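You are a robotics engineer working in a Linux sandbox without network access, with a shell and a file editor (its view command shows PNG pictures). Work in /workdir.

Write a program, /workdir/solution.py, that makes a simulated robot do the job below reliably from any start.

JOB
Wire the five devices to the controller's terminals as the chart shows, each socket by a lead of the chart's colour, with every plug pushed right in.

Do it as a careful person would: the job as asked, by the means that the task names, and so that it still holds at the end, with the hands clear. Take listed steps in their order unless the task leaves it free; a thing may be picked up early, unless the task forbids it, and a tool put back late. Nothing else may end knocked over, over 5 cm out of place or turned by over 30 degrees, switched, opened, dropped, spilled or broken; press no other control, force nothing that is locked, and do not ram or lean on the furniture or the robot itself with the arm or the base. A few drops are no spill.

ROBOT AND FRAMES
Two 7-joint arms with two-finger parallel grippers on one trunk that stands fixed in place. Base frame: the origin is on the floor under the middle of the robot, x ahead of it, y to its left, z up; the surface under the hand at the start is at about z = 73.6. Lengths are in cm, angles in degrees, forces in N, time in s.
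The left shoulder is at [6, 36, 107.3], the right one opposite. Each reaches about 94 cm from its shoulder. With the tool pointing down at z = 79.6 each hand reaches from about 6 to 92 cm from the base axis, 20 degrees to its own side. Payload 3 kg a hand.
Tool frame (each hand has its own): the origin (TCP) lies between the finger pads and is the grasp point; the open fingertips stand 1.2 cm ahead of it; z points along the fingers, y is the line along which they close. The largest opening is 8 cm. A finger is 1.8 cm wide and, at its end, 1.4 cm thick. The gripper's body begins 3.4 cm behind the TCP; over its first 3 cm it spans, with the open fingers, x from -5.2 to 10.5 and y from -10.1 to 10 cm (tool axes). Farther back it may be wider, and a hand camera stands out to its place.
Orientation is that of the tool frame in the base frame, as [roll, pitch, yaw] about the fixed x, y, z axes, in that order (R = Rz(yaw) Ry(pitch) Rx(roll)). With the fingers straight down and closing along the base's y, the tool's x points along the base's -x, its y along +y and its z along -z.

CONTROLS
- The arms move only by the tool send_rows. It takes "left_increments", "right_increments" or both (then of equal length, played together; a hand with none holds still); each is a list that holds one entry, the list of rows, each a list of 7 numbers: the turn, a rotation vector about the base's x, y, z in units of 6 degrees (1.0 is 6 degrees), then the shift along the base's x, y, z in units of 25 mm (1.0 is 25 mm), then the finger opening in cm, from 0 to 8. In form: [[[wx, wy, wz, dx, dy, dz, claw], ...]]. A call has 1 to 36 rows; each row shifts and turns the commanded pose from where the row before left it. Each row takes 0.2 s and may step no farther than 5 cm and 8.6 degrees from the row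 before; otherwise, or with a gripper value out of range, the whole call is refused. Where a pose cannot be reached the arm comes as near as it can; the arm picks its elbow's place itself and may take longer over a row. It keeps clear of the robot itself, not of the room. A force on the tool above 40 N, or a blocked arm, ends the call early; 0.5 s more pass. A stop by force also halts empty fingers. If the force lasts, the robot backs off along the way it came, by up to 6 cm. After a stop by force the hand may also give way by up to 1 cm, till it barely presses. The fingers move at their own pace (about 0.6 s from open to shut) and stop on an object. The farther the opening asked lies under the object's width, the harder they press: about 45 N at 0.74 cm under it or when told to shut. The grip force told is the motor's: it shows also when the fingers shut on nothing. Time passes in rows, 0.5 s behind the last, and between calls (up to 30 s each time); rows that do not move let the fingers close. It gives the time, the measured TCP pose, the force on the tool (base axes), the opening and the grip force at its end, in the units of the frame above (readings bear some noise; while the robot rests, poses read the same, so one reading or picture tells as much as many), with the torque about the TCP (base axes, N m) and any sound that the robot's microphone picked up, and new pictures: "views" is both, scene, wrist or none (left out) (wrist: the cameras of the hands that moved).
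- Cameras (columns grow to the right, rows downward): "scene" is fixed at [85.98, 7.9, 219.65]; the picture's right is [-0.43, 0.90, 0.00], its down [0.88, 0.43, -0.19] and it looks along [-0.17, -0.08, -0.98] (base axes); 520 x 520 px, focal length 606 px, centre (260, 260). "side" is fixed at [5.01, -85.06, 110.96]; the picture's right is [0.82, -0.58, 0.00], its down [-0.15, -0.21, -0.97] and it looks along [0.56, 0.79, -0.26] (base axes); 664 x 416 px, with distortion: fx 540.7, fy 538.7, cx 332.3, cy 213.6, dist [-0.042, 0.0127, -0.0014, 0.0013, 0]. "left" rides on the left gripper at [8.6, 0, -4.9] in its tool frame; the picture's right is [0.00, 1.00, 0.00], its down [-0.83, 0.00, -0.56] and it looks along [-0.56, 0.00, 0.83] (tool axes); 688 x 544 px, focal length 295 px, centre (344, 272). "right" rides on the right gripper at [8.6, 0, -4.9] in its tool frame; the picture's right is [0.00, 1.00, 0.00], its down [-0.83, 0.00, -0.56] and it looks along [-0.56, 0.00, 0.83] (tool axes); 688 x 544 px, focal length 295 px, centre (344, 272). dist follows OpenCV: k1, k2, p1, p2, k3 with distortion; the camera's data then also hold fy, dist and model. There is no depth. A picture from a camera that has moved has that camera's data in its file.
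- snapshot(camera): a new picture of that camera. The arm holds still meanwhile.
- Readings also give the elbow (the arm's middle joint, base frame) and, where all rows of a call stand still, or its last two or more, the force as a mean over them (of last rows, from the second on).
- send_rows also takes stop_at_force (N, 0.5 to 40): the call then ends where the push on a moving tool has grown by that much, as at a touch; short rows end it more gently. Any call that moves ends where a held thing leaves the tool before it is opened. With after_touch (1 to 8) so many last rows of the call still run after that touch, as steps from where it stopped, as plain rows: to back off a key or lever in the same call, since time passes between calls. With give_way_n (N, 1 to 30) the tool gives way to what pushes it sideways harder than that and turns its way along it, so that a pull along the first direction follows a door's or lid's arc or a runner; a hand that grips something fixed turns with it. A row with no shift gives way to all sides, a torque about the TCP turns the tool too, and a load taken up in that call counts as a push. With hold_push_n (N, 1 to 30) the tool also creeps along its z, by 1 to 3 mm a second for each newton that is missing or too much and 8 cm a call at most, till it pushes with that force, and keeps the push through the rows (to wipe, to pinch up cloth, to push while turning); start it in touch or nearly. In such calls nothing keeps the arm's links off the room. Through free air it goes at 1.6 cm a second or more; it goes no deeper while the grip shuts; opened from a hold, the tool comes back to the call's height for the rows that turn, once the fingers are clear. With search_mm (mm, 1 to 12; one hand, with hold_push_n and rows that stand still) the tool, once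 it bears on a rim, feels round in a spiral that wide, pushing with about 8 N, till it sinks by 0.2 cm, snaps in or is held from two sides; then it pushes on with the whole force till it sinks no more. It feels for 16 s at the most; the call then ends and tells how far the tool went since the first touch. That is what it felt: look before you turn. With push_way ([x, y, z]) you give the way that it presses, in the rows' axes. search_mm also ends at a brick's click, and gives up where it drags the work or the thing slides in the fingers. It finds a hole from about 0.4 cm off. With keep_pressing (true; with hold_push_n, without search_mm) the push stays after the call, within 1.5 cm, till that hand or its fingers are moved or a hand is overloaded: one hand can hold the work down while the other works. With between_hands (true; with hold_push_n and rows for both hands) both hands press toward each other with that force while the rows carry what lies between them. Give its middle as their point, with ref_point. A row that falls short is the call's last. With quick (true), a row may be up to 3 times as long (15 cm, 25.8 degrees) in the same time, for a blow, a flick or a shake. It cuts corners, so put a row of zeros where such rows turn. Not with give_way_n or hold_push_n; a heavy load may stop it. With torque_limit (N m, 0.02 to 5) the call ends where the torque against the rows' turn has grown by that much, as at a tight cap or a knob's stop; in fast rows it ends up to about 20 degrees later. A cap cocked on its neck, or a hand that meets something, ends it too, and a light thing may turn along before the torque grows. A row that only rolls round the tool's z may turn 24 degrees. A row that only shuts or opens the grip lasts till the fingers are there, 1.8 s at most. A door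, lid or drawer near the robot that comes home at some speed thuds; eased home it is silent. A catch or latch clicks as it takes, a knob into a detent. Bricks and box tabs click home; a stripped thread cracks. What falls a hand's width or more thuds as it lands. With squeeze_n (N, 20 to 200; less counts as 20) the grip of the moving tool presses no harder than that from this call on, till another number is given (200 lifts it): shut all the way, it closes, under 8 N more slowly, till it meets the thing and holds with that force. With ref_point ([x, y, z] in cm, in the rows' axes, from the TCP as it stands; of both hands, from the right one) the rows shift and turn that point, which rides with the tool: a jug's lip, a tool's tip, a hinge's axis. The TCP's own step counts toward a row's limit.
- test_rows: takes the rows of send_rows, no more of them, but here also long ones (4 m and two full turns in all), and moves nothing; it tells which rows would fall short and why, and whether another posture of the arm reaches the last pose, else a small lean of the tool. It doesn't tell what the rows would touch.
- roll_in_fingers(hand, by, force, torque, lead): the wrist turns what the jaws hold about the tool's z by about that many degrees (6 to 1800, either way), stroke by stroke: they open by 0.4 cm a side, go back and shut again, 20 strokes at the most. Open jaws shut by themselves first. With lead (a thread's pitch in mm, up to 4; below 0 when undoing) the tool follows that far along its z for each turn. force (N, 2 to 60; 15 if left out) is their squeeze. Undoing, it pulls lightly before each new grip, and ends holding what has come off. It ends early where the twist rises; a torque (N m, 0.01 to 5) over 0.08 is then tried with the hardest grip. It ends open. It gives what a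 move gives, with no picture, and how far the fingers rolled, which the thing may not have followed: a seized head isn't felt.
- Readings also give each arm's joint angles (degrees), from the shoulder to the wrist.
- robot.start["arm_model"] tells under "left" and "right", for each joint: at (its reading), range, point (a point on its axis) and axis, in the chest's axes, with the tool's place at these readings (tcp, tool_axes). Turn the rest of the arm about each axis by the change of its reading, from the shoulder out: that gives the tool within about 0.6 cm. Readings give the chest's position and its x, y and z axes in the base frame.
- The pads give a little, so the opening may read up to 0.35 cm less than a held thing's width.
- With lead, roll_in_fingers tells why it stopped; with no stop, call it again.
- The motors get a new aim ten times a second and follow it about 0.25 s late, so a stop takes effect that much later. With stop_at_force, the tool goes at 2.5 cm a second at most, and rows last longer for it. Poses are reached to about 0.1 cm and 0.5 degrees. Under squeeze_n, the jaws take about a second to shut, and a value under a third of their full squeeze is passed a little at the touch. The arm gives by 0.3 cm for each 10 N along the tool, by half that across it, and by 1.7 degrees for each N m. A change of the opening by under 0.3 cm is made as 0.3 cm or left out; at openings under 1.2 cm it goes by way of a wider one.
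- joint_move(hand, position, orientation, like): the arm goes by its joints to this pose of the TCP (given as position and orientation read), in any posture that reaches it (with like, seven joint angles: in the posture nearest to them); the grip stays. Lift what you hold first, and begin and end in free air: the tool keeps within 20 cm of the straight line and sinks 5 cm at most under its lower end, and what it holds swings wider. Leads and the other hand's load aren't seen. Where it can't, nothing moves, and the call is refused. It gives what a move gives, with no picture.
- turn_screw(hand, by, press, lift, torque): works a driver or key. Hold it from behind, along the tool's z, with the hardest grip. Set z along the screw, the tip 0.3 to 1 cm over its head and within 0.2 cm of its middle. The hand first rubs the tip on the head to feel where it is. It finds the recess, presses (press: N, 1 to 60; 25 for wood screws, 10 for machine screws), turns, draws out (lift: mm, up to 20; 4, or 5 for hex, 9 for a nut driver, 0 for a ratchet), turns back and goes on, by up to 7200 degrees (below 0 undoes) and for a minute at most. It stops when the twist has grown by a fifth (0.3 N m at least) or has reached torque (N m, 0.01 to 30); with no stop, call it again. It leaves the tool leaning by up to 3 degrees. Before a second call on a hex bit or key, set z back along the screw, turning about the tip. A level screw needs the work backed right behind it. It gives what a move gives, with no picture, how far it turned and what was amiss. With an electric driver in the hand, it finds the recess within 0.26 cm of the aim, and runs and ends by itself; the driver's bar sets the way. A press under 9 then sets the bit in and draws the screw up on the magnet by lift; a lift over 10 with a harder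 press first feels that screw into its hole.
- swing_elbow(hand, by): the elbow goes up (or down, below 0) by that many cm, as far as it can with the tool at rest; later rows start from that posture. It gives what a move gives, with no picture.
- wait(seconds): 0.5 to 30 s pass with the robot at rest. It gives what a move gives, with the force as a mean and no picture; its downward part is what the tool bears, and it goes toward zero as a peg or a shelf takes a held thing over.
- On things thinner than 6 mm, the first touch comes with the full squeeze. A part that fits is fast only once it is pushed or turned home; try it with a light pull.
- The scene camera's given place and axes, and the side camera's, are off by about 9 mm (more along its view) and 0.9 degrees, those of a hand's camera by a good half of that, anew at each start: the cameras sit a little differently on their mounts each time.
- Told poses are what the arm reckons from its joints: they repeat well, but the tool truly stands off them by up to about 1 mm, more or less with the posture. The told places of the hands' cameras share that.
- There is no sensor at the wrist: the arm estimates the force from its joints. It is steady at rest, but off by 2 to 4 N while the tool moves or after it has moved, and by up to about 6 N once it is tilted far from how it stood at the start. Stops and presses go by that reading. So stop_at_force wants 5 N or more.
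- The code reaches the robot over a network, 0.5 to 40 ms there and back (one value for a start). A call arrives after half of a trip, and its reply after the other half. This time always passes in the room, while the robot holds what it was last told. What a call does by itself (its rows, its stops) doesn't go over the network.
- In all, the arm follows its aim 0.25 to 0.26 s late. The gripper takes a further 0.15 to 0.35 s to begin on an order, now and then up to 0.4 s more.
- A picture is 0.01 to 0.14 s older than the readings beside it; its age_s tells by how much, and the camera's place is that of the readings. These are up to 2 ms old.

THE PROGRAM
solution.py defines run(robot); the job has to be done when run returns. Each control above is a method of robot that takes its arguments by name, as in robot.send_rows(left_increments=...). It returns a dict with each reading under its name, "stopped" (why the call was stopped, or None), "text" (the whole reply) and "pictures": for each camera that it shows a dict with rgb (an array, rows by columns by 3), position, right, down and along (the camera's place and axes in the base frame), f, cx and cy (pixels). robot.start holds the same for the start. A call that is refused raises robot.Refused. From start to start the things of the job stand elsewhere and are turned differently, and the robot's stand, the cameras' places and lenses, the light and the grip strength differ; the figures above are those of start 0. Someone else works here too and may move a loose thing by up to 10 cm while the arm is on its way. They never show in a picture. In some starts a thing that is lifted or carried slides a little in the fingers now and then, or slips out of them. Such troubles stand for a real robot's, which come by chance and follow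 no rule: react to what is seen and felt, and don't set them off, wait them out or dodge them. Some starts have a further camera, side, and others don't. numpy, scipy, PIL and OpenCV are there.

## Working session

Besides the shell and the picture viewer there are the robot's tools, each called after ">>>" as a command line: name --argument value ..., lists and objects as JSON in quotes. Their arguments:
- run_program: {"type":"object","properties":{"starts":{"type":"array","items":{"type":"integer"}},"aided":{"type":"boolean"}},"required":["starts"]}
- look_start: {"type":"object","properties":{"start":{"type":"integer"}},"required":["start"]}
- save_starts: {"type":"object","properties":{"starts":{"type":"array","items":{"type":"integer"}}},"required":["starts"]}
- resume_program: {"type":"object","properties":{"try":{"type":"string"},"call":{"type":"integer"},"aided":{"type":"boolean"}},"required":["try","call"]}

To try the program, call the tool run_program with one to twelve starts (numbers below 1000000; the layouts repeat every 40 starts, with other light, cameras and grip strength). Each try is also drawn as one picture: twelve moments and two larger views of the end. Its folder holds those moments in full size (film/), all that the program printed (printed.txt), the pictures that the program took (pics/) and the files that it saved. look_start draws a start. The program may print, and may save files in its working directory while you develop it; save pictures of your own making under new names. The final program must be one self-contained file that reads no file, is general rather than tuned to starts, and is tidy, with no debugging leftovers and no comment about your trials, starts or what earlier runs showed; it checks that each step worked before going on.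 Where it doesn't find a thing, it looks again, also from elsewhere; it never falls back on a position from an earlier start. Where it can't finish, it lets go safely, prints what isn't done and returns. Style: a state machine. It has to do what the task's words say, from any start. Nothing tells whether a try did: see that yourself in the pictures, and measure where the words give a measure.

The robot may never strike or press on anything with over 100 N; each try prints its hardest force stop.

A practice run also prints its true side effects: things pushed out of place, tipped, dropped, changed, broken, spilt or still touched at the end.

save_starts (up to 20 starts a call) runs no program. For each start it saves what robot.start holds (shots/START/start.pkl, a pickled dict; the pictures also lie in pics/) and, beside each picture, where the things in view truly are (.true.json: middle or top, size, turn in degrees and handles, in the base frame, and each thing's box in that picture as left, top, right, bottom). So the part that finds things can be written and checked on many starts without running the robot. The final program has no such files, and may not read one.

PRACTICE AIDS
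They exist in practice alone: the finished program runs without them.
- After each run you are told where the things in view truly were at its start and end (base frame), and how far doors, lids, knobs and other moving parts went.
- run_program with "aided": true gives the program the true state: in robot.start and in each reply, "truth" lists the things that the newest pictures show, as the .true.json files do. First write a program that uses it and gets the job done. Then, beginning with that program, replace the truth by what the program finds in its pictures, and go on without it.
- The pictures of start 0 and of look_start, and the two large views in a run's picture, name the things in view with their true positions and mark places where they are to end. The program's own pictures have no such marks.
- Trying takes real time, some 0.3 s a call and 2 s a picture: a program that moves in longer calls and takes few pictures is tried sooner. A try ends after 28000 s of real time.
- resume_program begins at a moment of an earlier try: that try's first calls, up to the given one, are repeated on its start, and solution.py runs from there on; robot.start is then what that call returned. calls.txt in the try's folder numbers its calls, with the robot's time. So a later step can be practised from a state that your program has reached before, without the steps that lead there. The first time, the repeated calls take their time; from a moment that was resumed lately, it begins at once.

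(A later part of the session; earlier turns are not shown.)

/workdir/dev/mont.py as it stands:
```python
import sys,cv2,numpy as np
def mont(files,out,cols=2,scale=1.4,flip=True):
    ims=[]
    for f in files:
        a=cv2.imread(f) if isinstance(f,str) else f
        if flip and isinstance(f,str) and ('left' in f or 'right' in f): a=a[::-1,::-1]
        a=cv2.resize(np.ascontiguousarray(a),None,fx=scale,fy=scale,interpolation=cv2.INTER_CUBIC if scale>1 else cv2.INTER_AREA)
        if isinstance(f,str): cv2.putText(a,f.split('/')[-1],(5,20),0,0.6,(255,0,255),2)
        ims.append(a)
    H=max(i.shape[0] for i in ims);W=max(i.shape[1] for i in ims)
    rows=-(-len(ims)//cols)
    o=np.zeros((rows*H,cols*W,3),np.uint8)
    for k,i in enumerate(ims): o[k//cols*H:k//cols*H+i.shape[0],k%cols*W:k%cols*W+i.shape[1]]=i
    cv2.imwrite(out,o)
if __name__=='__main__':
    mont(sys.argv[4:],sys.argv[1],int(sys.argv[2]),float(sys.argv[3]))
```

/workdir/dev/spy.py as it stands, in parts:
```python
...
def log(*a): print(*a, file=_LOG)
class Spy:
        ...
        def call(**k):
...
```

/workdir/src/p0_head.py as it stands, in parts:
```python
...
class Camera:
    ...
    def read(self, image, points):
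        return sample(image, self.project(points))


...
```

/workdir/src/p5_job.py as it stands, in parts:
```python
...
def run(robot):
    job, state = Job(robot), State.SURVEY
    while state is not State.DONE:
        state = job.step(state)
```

```bash
cd /workdir && sed -n '/== CHOOSE/,$p' runs/011_start3/log.txt | sed 's/stopped in row \([0-9]*\) ([a-z]* hand): the force on the tool changed.*line/touch\1/' | cut -c1-210 | head -120
```

```text
== CHOOSE - try 0
== FIND D5 try 1
  22 24.6/24 l[-9.92 47.86 26.1 ] y-0 t0.1 F[ 0 -1  2] w8.00  
  23 26.7/26 r[ -2.75 -24.    22.32] y-0 t-21.0 F[-3  1  1] w8.00  
  24 snap right
== GRASP D5 try 1 right cost 0.47 [-20.48 -27.41   1.3 ] y91 t0 None
  26 31.3/29 r[-20.42 -27.4    8.3 ] y91 t-0.2 F[ 0 -1  1] w2.08  
  27 snap right
   FIT yellow [-20.49 -27.26   0.62] y91.3 p-0.4 d [-0.01  0.   -0.02] dy0.2 dp-0.5 [0.98 0.   1.   0.  ]
  28 33.2/32 r[-20.51 -27.44   3.49] y91 t-0.2 F[-1 -1  1] w2.08  
  29 34.8/32 r[-20.51 -27.37   1.3 ] y91 t-0.2 F[1 0 0] w2.08  
  30 36.1/34 r[-20.51 -27.39   1.3 ] y91 t-0.5 F[ 0  0 -1] w1.21  
== CARRY D5 try 1 right cost 0.48 [-20.49 -27.41   1.31] y91 t-0 None
  31 43.2/45 r[-4.91 -1.94 15.06] y0 t0.2 F[-2 -2  0] w1.21  
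  32 46.1/50 r[-4.96 -1.91  4.08] y0 t-0.0 F[-1 -1  0] w1.21  
== ALIGN D5 try 1 off [-0.14  0.    0.69] lean -0.1 skew 0.0 tail [-15.08 -26.56   0.  ]
  33 snap right
   FIT yellow [-4.84 -1.89  3.45] y0.8 p1.1 d [-0.01  0.02  0.06] dy0.7 dp1.0 [0.99 0.03]
  34 47.3/52 r[-3.79 -1.94  4.  ] y-1 t-0.9 F[0 1 0] w1.21  
== PUSH D5 try 1 off [-0.12  0.02  0.63] lean -1.1 skew -0.7 tail [-15.08 -26.56   0.  ]
  35 49.4/55 r[-2.15 -1.91  4.1 ] y-1 t-1.2 F[ 2  2 -1] w1.21 STOP stopped in row 8 (right hand): the force on the tool changed by as much as was asked; the commanded pose now lies on the row's lin 
  36 50.3/58 r[-1.75 -1.89  4.07] y-1 t-1.5 F[-14  -3   3] w1.21  heard: snap
== RELEASE D5 try 1 short -0.00
  37 51.8/59 r[-1.75 -1.89  4.08] y-1 t-1.5 F[ 0  1 -1] w2.01  
  38 snap right
   FIT yellow [-1.6  -1.88  3.39] y-0.6 p0.2 d [0.04 0.02 0.  ] dy-0.6 dp0.2 [1.   0.03]
  39 53.4/61 r[-1.27 -1.92 11.04] y-1 t-1.6 F[0 0 0] w2.01  
== CHOOSE D5 try 1
== FIND D6 try 1
  40 55.8/62 r[ -2.13 -24.    22.33] y-0 t-20.5 F[-1  1  0] w2.01  
  41 snap right
== GRASP D6 try 1 right cost 0.18 [  6.61 -31.7    1.3 ] y88 t0 None
  43 60.7/66 r[  6.56 -31.7    8.27] y88 t-0.0 F[ 0 -1  1] w2.01  
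  44 snap right
   FIT green [  6.6  -31.54   0.63] y88.4 p-1.2 d [ 0.01  0.02 -0.  ] dy0.1 dp-1.2 [0.99 0.   0.99 0.  ]
  45 62.8/69 r[  6.66 -31.65   3.51] y88 t-1.4 F[-1  2  1] w2.01  
  46 64.3/70 r[  6.61 -31.65   1.32] y88 t-1.1 F[-1  0  0] w2.01  
  47 65.6/71 r[  6.6 -31.7   1.3] y88 t-1.1 F[-1  0  0] w1.18  
== CARRY D6 try 1 right cost 0.18 [  6.6  -31.68   1.32] y88 t-1 None
  48 73.3/84 r[-5.52 -6.6  16.37] y7 t-0.2 F[ 0 -2  2] w1.18  
  49 74.0/86 r[-4.99 -5.71 15.01] y-0 t-0.2 F[-1  0  3] w1.18  
  50 76.9/93 r[-4.99 -5.74  4.16] y0 t0.2 F[0 0 0] w1.18  
== ALIGN D6 try 1 off [-0.18  0.    0.67] lean 0.1 skew 0.0 tail [-17.6  -29.08   0.  ]
  51 snap right
   FIT green [-4.84 -5.71  3.52] y0.5 p1.2 d [-0.03  0.02  0.03] dy0.5 dp1.0 [0.99 0.01]
  52 78.2/96 r[-3.81 -5.73  3.97] y-0 t-0.9 F[-2  0  0] w1.18  
== PUSH D6 try 1 off [-0.14  0.02  0.64] lean -1.0 skew -0.5 tail [-17.6  -29.08   0.  ]
  53 80.2/102 r[-2.28 -5.71  4.05] y-0 t-1.0 F[ 0 -1 -1] w1.18 STOP stopped in row 8 (right hand): the force on the tool changed by as much as was asked; the commanded pose now lies on the row's lin 
  54 81.1/104 r[-1.88 -5.67  4.02] y-1 t-1.3 F[-15  -5   5] w1.18  heard: snap
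== RELEASE D6 try 1 short 0.11
  55 82.6/106 r[-1.89 -5.68  4.02] y-1 t-1.3 F[-2 -2  1] w1.98  
  56 snap right
   FIT green [-1.73 -5.65  3.39] y-0.5 p0.1 d [-0.09  0.04  0.  ] dy-0.5 dp0.1 [1.   0.01]
  57 84.3/108 r[-1.42 -5.65 11.04] y-0 t-1.3 F[ 0 -2 -1] w1.98  
== CHOOSE D6 try 1
== FIND T5 try 1
  58 86.4/109 r[ -4.25 -20.89  22.48] y-0 t-20.9 F[-1  0  0] w1.98  
  59 snap right
== TUG T5 try 1 right cost 4.01 [-12.16 -16.09   1.2 ] y-53 t0 [-16.16  -9.16   0.2 ]
  61 90.5/114 r[-12.15 -16.1    8.09] y-53 t-0.0 F[-1  0  2] w1.58  
  62 91.8/114 r[-12.17 -16.08   3.38] y-53 t0.0 F[-2  0  2] w1.58  
  63 93.2/116 r[-12.15 -16.13   1.26] y-53 t0.0 F[-2  0  2] w1.58  
  64 94.5/118 r[-12.13 -16.12   1.26] y-53 t-0.0 F[-2  0  4] w0.28  
  65 96.9/124 r[-16.16  -9.13   1.97] y-53 t-0.0 F[-2  0  1] w0.28  
  66 98.2/127 r[-16.18  -9.1    1.88] y-53 t-0.0 F[-3  0  0] w1.98  
  67 99.3/129 r[-16.23  -9.2    8.89] y-53 t-0.0 F[ 0 -1  0] w1.98  
== CHOOSE T5 try 1
== FIND T5 try 2
  68 102.2/131 r[ -4.76 -20.89  22.41] y-0 t-21.0 F[-1  0  1] w1.98  
  69 snap right
== GRASP T5 try 2 right cost 0.38 [-13.56 -14.41   1.3 ] y-80 t0 None
  71 106.5/136 r[-13.57 -14.37   8.33] y-80 t0.1 F[-1  1  1] w1.98  
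  72 snap right
   FIT green [-13.48 -14.58   0.71] y-79.8 p-2.3 d [0.03 0.05 0.08] dy-0.1 dp-2.3 [0.97 0.   0.99 0.  ]
  73 108.3/138 r[-13.48 -14.46   3.5 ] y-80 t-2.2 F[0 0 0] w1.98  
  74 109.8/139 r[-13.45 -14.47   1.36] y-80 t-2.4 F[-1  0  2] w1.98  
  75 111.1/141 r[-13.45 -14.47   1.36] y-80 t-2.4 F[-1  0  2] w1.21  
== CARRY T5 try 2 right cost 0.39 [-13.51 -14.45   1.33] y-80 t-2 None
  76 115.4/150 r[ 1.55 -1.9  15.05] y-0 t-0.1 F[-1  0  1] w1.18  
  77 117.1/153 r[ 1.61 -1.91 11.01] y0 t-0.0 F[-1  0  1] w1.18  
== ALIGN T5 try 2 off [-0.13  0.    0.65] lean -0.1 skew 0.0 tail None
  78 snap right
   FIT green [ 1.64 -1.88 10.35] y0.9 p5.8 d [-0.09  0.03 -0.01] dy0.7 dp5.6 [0.98 0.03]
  79 118.3/156 r[ 2.94 -1.95 11.01] y-1 t-5.9 F[-1  0 -1] w1.18  
== PUSH T5 try 2 off [-0.03  0.03  0.66] lean -5.8 skew -0.7 tail None
  80 120.0/158 r[ 3.78 -1.91 10.92] y-1 t-6.3 F[-2  1  0] w1.18 STOP stopped in row 6 (right hand): the force on the tool changed by as much as was asked; the commanded pose now lies on the row's lin 
  81 126.7/167 r[ 4.95 -1.91 11.25] y-0 t-8.9 F[-6 -3  2] w1.18 STOP stopped in row 2 (right hand): it sank and bears again, or is held from two sides; the commanded pose is now the measured one the right tool 
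== RELEASE T5 try 2 short 0.07
  82 128.2/168 r[ 4.95 -1.91 11.25] y-0 t-8.9 F[-1 -1  1] w1.98  
  83 snap right
   FIT green [ 5.41 -1.9  10.38] y0.4 p0.5 d [ 0.46 -0.    0.01] dy0.4 dp0.5 [0.97 0.19]
  84 129.9/170 r[ 5.04 -1.9  18.19] y-0 t-8.7 F[-2  0 -1] w1.98  
== CHOOSE T5 try 2
== FIND D7 try 1
  85 132.0/171 r[ -2.73 -23.99  22.25] y-0 t-20.9 F[-1 -1  1] w1.98  
  86 snap right
== GRASP D7 try 1 right cost 0.36 [ -2.94 -27.24   1.3 ] y75 t0 None
  88 136.2/174 r[ -2.9  -27.32   8.23] y75 t-0.1 F[-1 -1 -1] w1.98  
  89 snap right
   FIT blue [ -2.91 -27.13   0.61] y74.6 p-0.5 d [-0.03 -0.   -0.03] dy-0.2 dp-0.5 [1. 0. 1. 0.]
  90 137.9/176 r[ -2.94 -27.28   3.54] y75 t-0.2 F[1 1 1] w1.98  
  91 139.4/177 r[ -2.91 -27.27   1.35] y75 t-0.7 F[ 0  1 -2] w1.98  
  92 140.8/177 r[ -2.92 -27.28   1.31] y75 t-0.7 F[ 0  1 -1] w1.21  
== CARRY D7 try 1 right cost 0.36 [ -2.95 -27.27   1.31] y75 t-1 None
  93 147.8/190 r[-5.02 -9.54 14.98] y0 t0.1 F[ 0  1 -2] w1.21  
  94 150.8/199 r[-5.03 -9.56  4.04] y0 t-0.0 F[-1  0  1] w1.21  
== ALIGN D7 try 1 off [-0.16  0.    0.71] lean -0.2 skew 0.0 tail [ -6.93 -36.34   0.  ]
  95 snap right
   FIT blue [-4.87 -9.53  3.37] y0.8 p1.2 d [0.   0.03 0.03] dy0.6 dp1.0 [0.99 0.01]
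  96 152.0/202 r[-3.82 -9.49  4.19] y-1 t-1.4 F[-3  0  0] w1.21  
== PUSH D7 try 1 off [-0.16  0.03  0.67] lean -1.2 skew -0.6 tail [ -6.93 -36.34   0.  ]
  97 153.3/206 r[-3.2  -9.52  4.12] y-1 t-1.4 F[-1 -1  2] w1.21 STOP stopped in row 4 (right hand): the force on the tool changed by as much as was asked; the commanded pose now lies on the row's lin 
  98 157.0/216 r[-1.73 -9.49  4.06] y-0 t-2.0 F[-4  0  1] w1.21 STOP stopped in row 2 (right hand): it sank and bears again, or is held from two sides; the commanded pose is now the measured one the right tool 
== RELEASE D7 try 1 short -0.04
  99 158.6/219 r[-1.74 -9.49  4.07] y0 t-1.9 F[-3  0  1] w2.01  
  100 snap right
   FIT blue [-1.57 -9.48  3.39] y0.1 p0.2 d [0.07 0.01 0.  ] dy0.1 dp0.2 [1.   0.01]
  101 160.3/222 r[-1.71 -9.51 11.08] y0 t-2.0 F[-1  0 -1] w2.01  
== CHOOSE D7 try 1
== FIND D8 try 1
```

View /workdir/runs/011_start3/film.png

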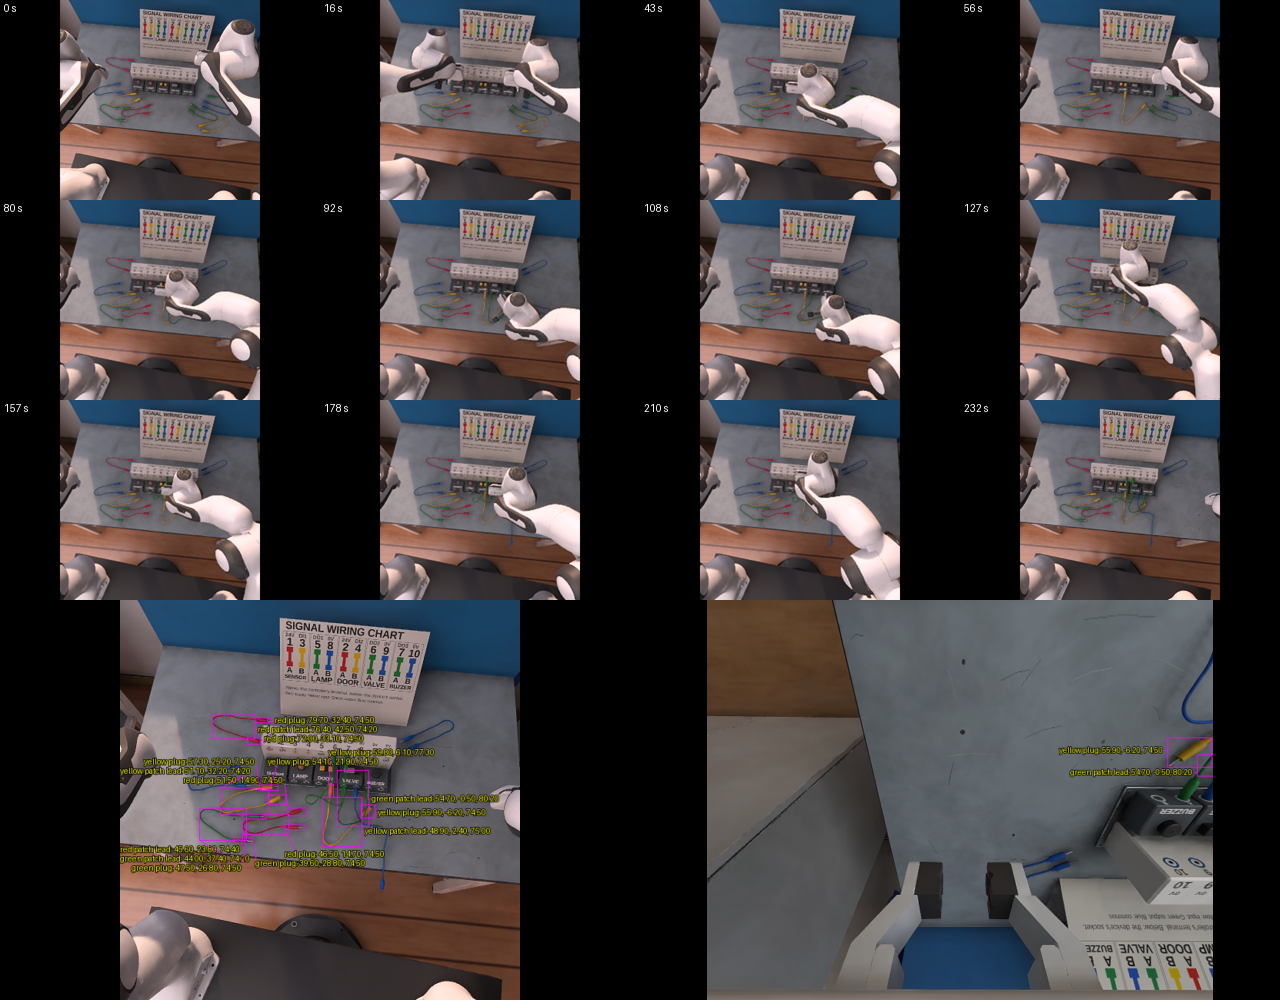

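```bash
cd /workdir && ls runs/011_start3/pics/*.png | xargs -n1 basename | tr '\n' ' '; python3 dev/mont.py tmp/m.png 3 0.9 runs/011_start3/pics/{033,041,059,078,083,086,103,120,138}_right.png
```

```text
000_left.png 000_right.png 000_scene.png 000_side.png 003_left.png 004_right.png 007_left.png 008_right.png 010_left.png 011_right.png 013_left.png 014_right.png 017_left.png 018_right.png 019_left.png 020_right.png 022_left.png 023_right.png 027_right.png 031_right.png 038_right.png 044_right.png 048_right.png 051_right.png 060_right.png 066_right.png 070_right.png 083_right.png 086_right.png 094_right.png 100_right.png 103_right.png 107_right.png 114_right.png 120_right.png 123_right.png 127_right.png 134_right.png 140_right.png 143_right.png 147_right.png 154_right.png 159_right.png 163_right.png 165_right.png 168_left.png [ WARN:0@0.009] global loadsave.cpp:275 findDecoder imread_('runs/011_start3/pics/033_right.png'): can't open/read file: check file path/integrity
Traceback (most recent call last):
  File "/workdir/dev/mont.py", line 16, in <module>
    mont(sys.argv[4:],sys.argv[1],int(sys.argv[2]),float(sys.argv[3]))
    ~~~~^^^^^^^^^^^^^^^^^^^^^^^^^^^^^^^^^^^^^^^^^^^^^^^^^^^^^^^^^^^^^^
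  File "/workdir/dev/mont.py", line 6, in mont
    if flip and isinstance(f,str) and ('left' in f or 'right' in f): a=a[::-1,::-1]
                                                                       ~^^^^^^^^^^^
TypeError: 'NoneType' object is not subscriptable
```

View /workdir/tmp/m.png

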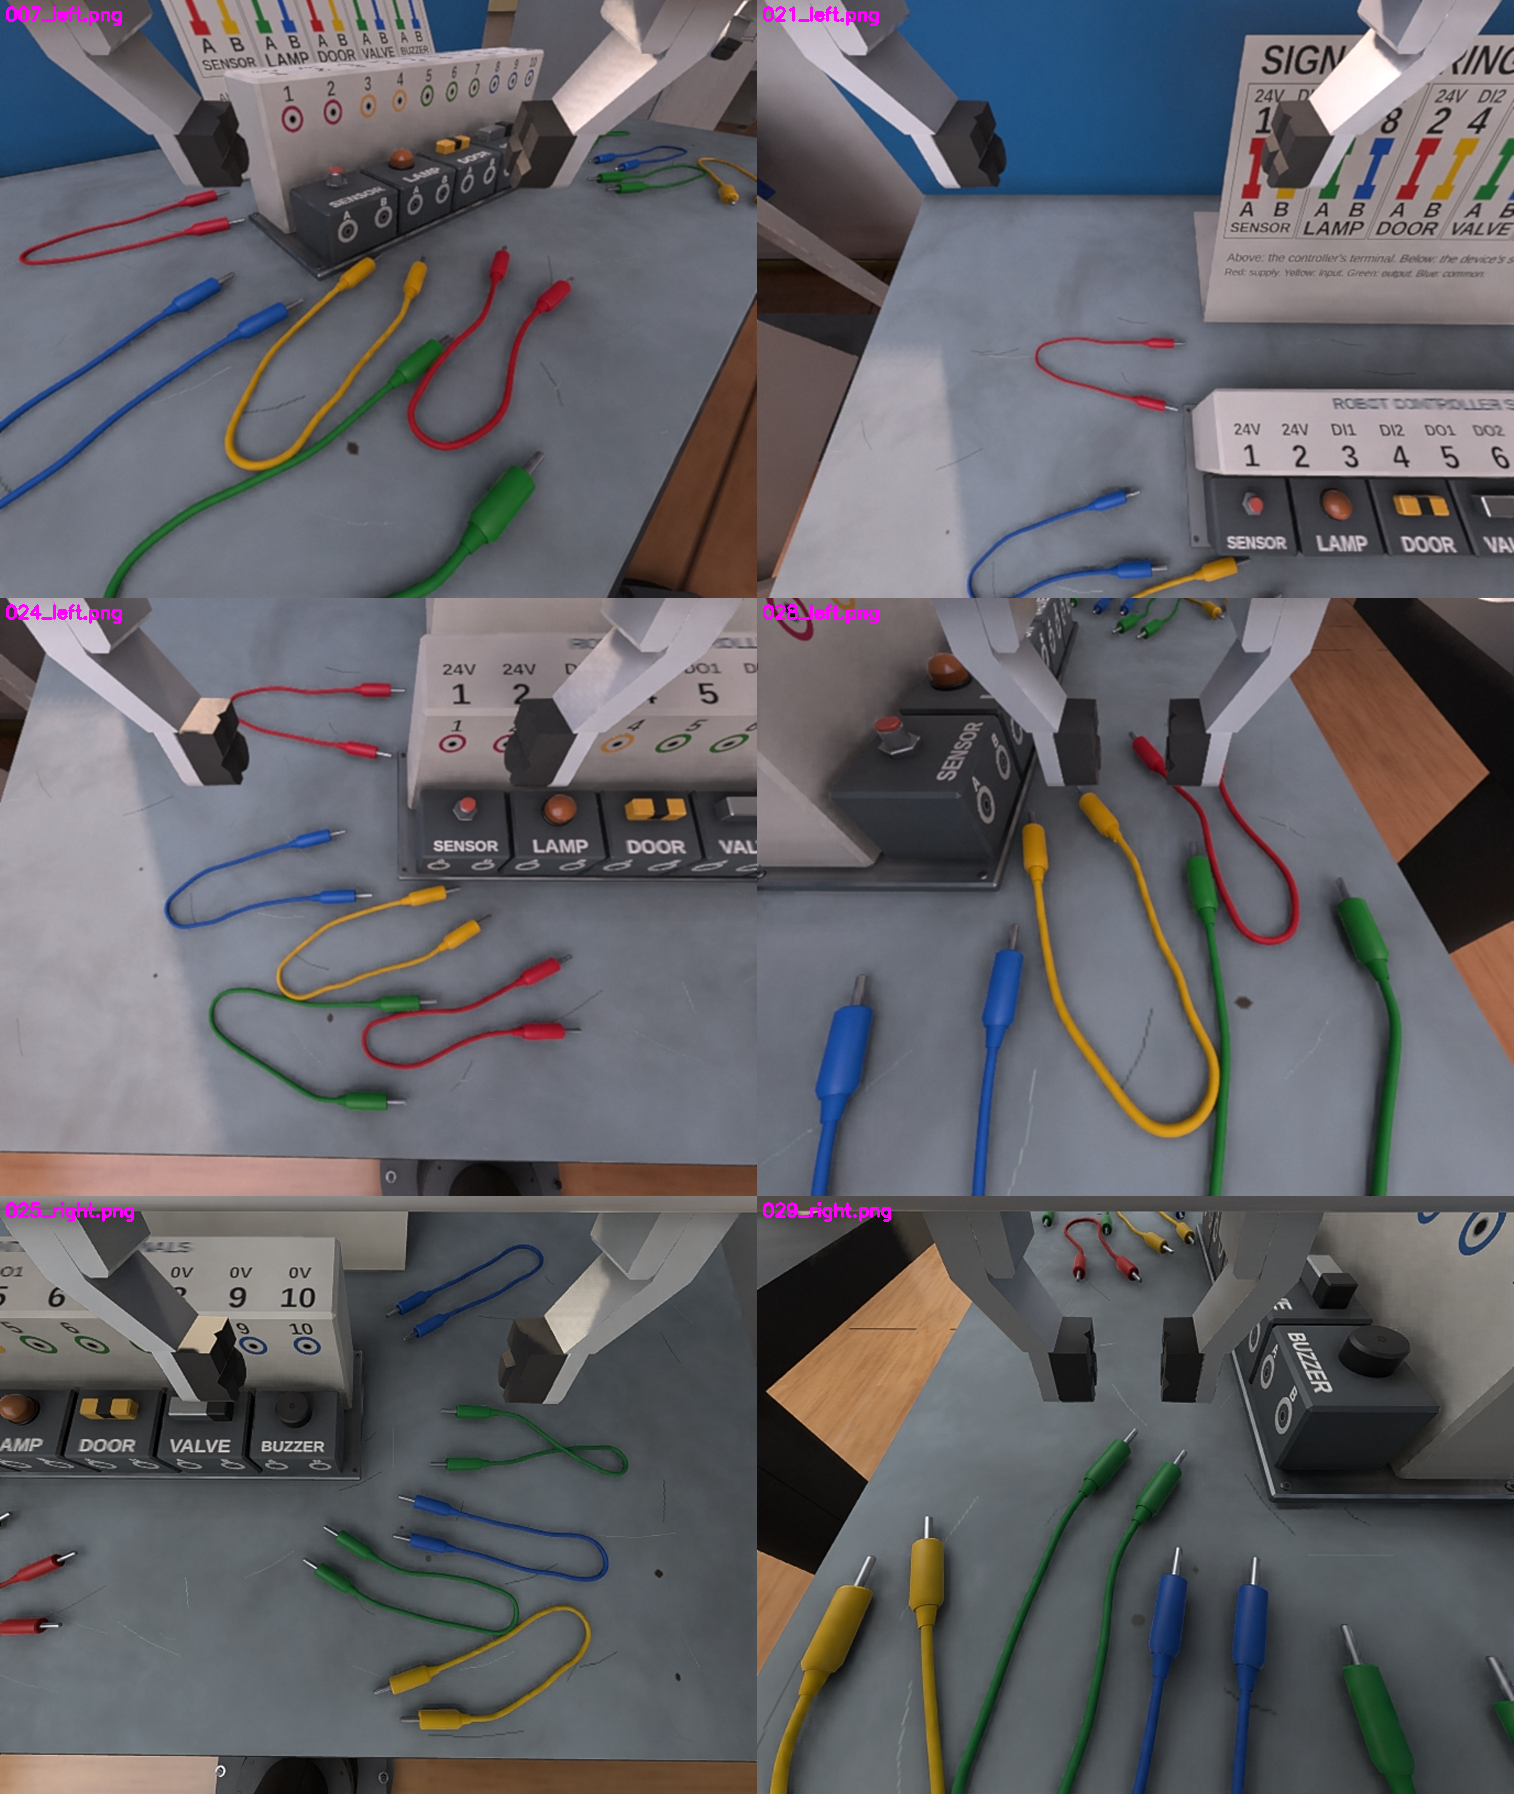

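```bash
cd /workdir && sed -n '22,40p' runs/011_start3/calls.txt | cut -c1-110; tail -1 runs/011_start3/calls.txt | cut -c1-100
cat > dev/v.py <<'E'
"""v.py run cols scale [crop=x0,y0,x1,y1] call... (call may be run:call) -> tmp/m.png"""
import sys,glob,re,os,cv2,numpy as np
sys.path.insert(0,'/workdir/dev')
from mont import mont
def rundir(r):
    a,b=r.split('.'); return glob.glob('/workdir/runs/%03d_*start%s'%(int(a),b))[0]
def snaps(d):
    calls=[int(m) for m in re.findall(r'^  (\d+) snap',open(d+'/log.txt').read(),re.M)]
    fs=sorted([f for f in glob.glob(d+'/pics/*.png') if int(os.path.basename(f).split('_')[0])>0],key=lambda f:int(os.path.basename(f).split('_')[0]))
    return dict(zip(calls[::-1],fs[::-1]))
if __name__=='__main__':
    if os.path.exists('/workdir/tmp/m.png'): os.remove('/workdir/tmp/m.png')
    r=sys.argv[1]; ims=[]; crop=None; k=float(sys.argv[3])
    for c in sys.argv[4:]:
        if c.startswith('crop='): crop=[int(x) for x in c[5:].split(',')] if c[5:] else None; continue
        if ':' in c: r,c=c.split(':')
        f=snaps(rundir(r))[int(c)]; a=cv2.imread(f)
        if 'left' in f or 'right' in f: a=a[::-1,::-1]
        if crop: a=a[crop[1]:crop[3],crop[0]:crop[2]]
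        a=cv2.resize(np.ascontiguousarray(a),None,fx=k,fy=k,interpolation=cv2.INTER_CUBIC if k>1 else cv2.INTER_AREA)
        cv2.putText(a,r+':'+c,(3,14),0,0.5,(255,0,255),2); ims.append(a)
    mont(ims,'/workdir/tmp/m.png',int(sys.argv[2]),1)
E
cat > dev/s.py <<'E'
"""s.py run... : one line for each attempt"""
import sys,re,glob
sys.path.insert(0,'/workdir/dev')
from v import rundir
bad='-b' in sys.argv
for r in [a for a in sys.argv[1:] if a[0]!='-']:
  for d in ([rundir(r)] if '.' in r else sorted(glob.glob('/workdir/runs/%03d_*'%int(r)))):
    print('#',d.split('/')[-1]); t=open(d+'/log.txt').read()
    for part in t.split('== CHOOSE')[1:]:
        o=[];name=''
        for l in part.split('\n')[1:]:
            if l.startswith('=='):
                w=l.split(); name=name or w[2]+'/'+w[4]; o.append(w[1][:3]+(w[5][0]+w[7][:3] if w[1] in('GRASP','TUG') else ''))
            elif ' snap ' in l and 'heard' not in l: o.append(l.split()[0])
            else:
                for k,v in (('left the tool','SLIP'),('heard: snap','*'),('pop','POP'),('thud','THUD'),('it sank','srch'),(' test ','t'),('Traceback','CRASH'),('exceed','FORCE'),('blocked','BLOCK'),('NOTE','NOTE')):
                    if k in l: o.append(v+(l.split()[0] if v.isupper() and v!='NOTE' else ''))
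        s=' '.join(o)
        if not bad or not re.fullmatch(r'FIN[ \dt]+GRA\S+[ \d]+CAR[ \d]+ALI[ \d]+PUS( \*| srch)+ REL[ \d]+',s) or '*' not in s: print(' ',name,s)
E
python3 dev/s.py 11; python3 dev/v.py 11.3 3 0.8 41 59 69 86 33 78
```

```text
22 24.6 s send_rows
23 26.7 s send_rows
24 26.7 s snapshot
25 27.4 s test_rows
26 31.3 s send_rows
27 31.3 s snapshot
28 33.2 s send_rows
29 34.8 s send_rows
30 36.1 s send_rows
31 43.2 s send_rows
32 46.1 s send_rows
33 46.1 s snapshot
34 47.3 s send_rows
35 49.4 s send_rows
36 50.3 s send_rows
37 51.8 s send_rows
38 51.8 s snapshot
39 53.4 s send_rows
40 55.8 s send_rows
143 231.9 s send_rows
# 011_start0
  D5/1 FIN 24 GRAr1.3 27 CAR ALI 33 PUS * srch REL 38
  D6/1 FIN 41 GRAr0.4 44 CAR ALI 50 PUS * REL 55
  T5/1 FIN 58 TUGr4.5
  T5/2 FIN 68 GRAr0.4 71 CAR ALI 77 PUS ALI 82 PUS REL 87
  D7/1 FIN 90 GRAr0.4 93 CAR ALI 99 PUS * srch REL 104
  D8/1 FIN 107 GRAr2.8 110 CAR ALI 116 PUS * srch REL 121
  T6/1 FIN 124 TUGr9.0
  T6/2 FIN 132 TUGr10. FIN
# 011_start3
  D5/1 FIN 24 GRAr0.4 27 CAR ALI 33 PUS * REL 38
  D6/1 FIN 41 GRAr0.1 44 CAR ALI 51 PUS * REL 56
  T5/1 FIN 59 TUGr4.0
  T5/2 FIN 69 GRAr0.3 72 CAR ALI 78 PUS * srch REL 83
  D7/1 FIN 86 GRAr0.3 89 CAR ALI 95 PUS * srch REL 100
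  D8/1 FIN 103 GRAr0.3 106 CAR ALI 112 PUS * srch REL 117
  T6/1 FIN 120 GRAr1.4 123 CAR ALI 129 PUS REL * 134
  T8/1 FIN 137 139 142 FIN
# 011_start8
  D5/1 FIN 24 GRAr2.6 27
  D5/2 FIN 33 GRAr2.6 36 CAR ALI 42 PUS * srch REL 47
  D6/1 FIN 50 GRAr0.0 53 CAR ALI 59 PUS * REL 64
  T5/1 FIN 67 GRAr0.6 70 CAR ALI 76 PUS * REL 81
  D7/1 FIN 84 GRAr0.0 87 CAR ALI 93 PUS * srch REL 98
  D8/1 FIN 101 GRAr0.3 104 CAR ALI 110 PUS * REL 115
  T6/1 FIN 118 TUGr3.8
  T6/2 FIN 128 GRAr0.2 131 CAR ALI 137 PUS REL 142 FIN
```

View /workdir/tmp/m.png

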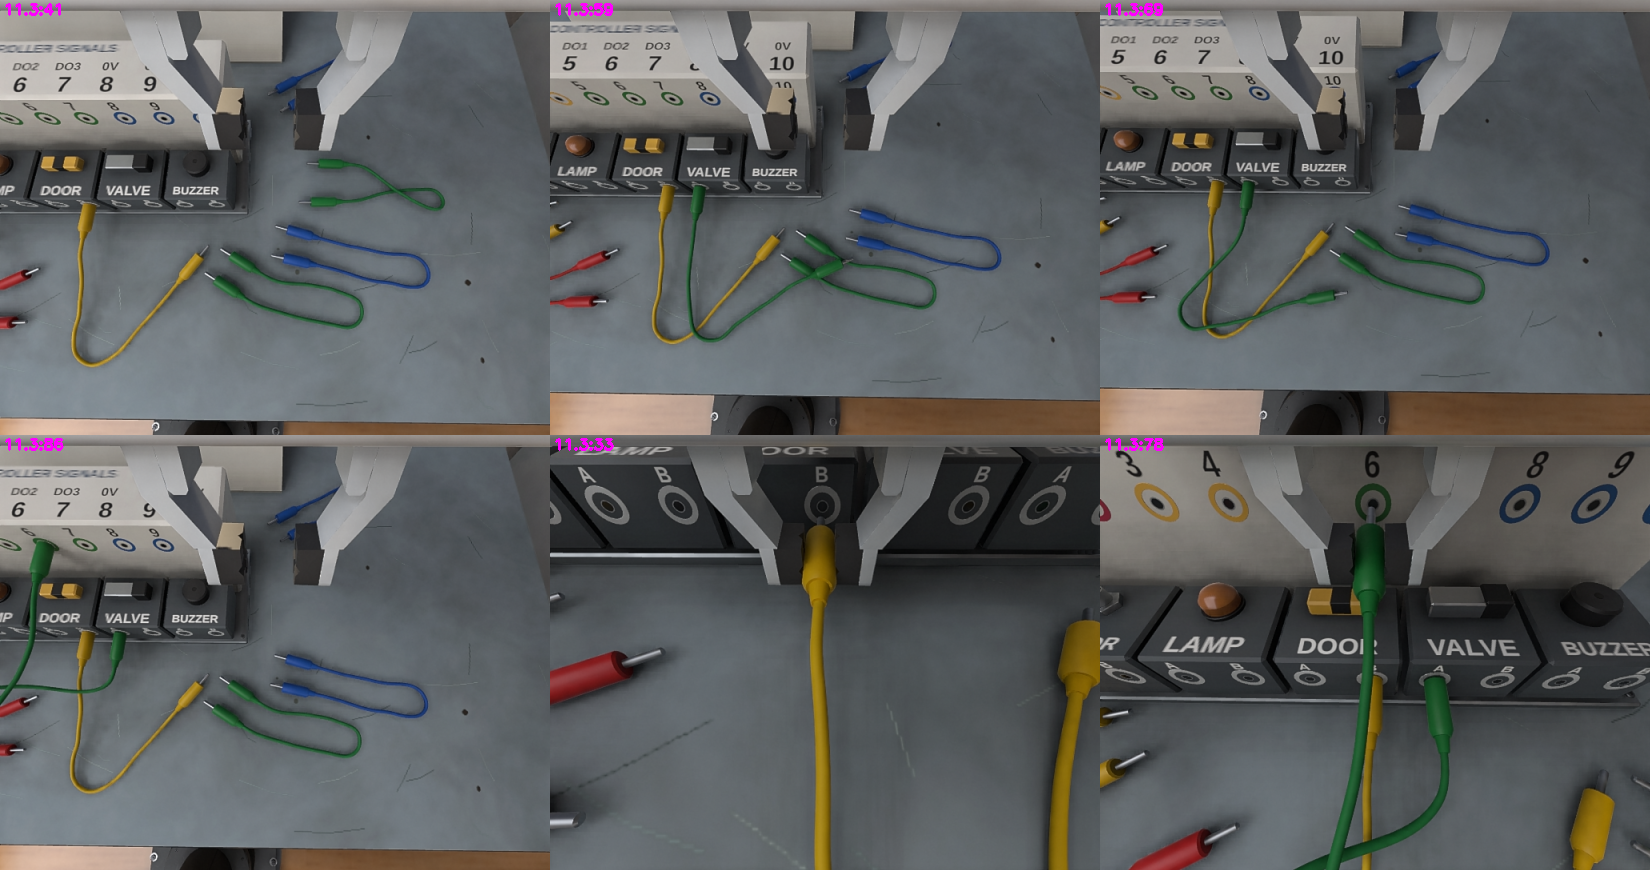

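```bash
cd /workdir && python3 dev/v.py 11.3 4 0.65 103 120 137 24 11.0:24 41 58 90 107 124 132 11.8:33 50 67 101 118
```

```text
(no output)
```

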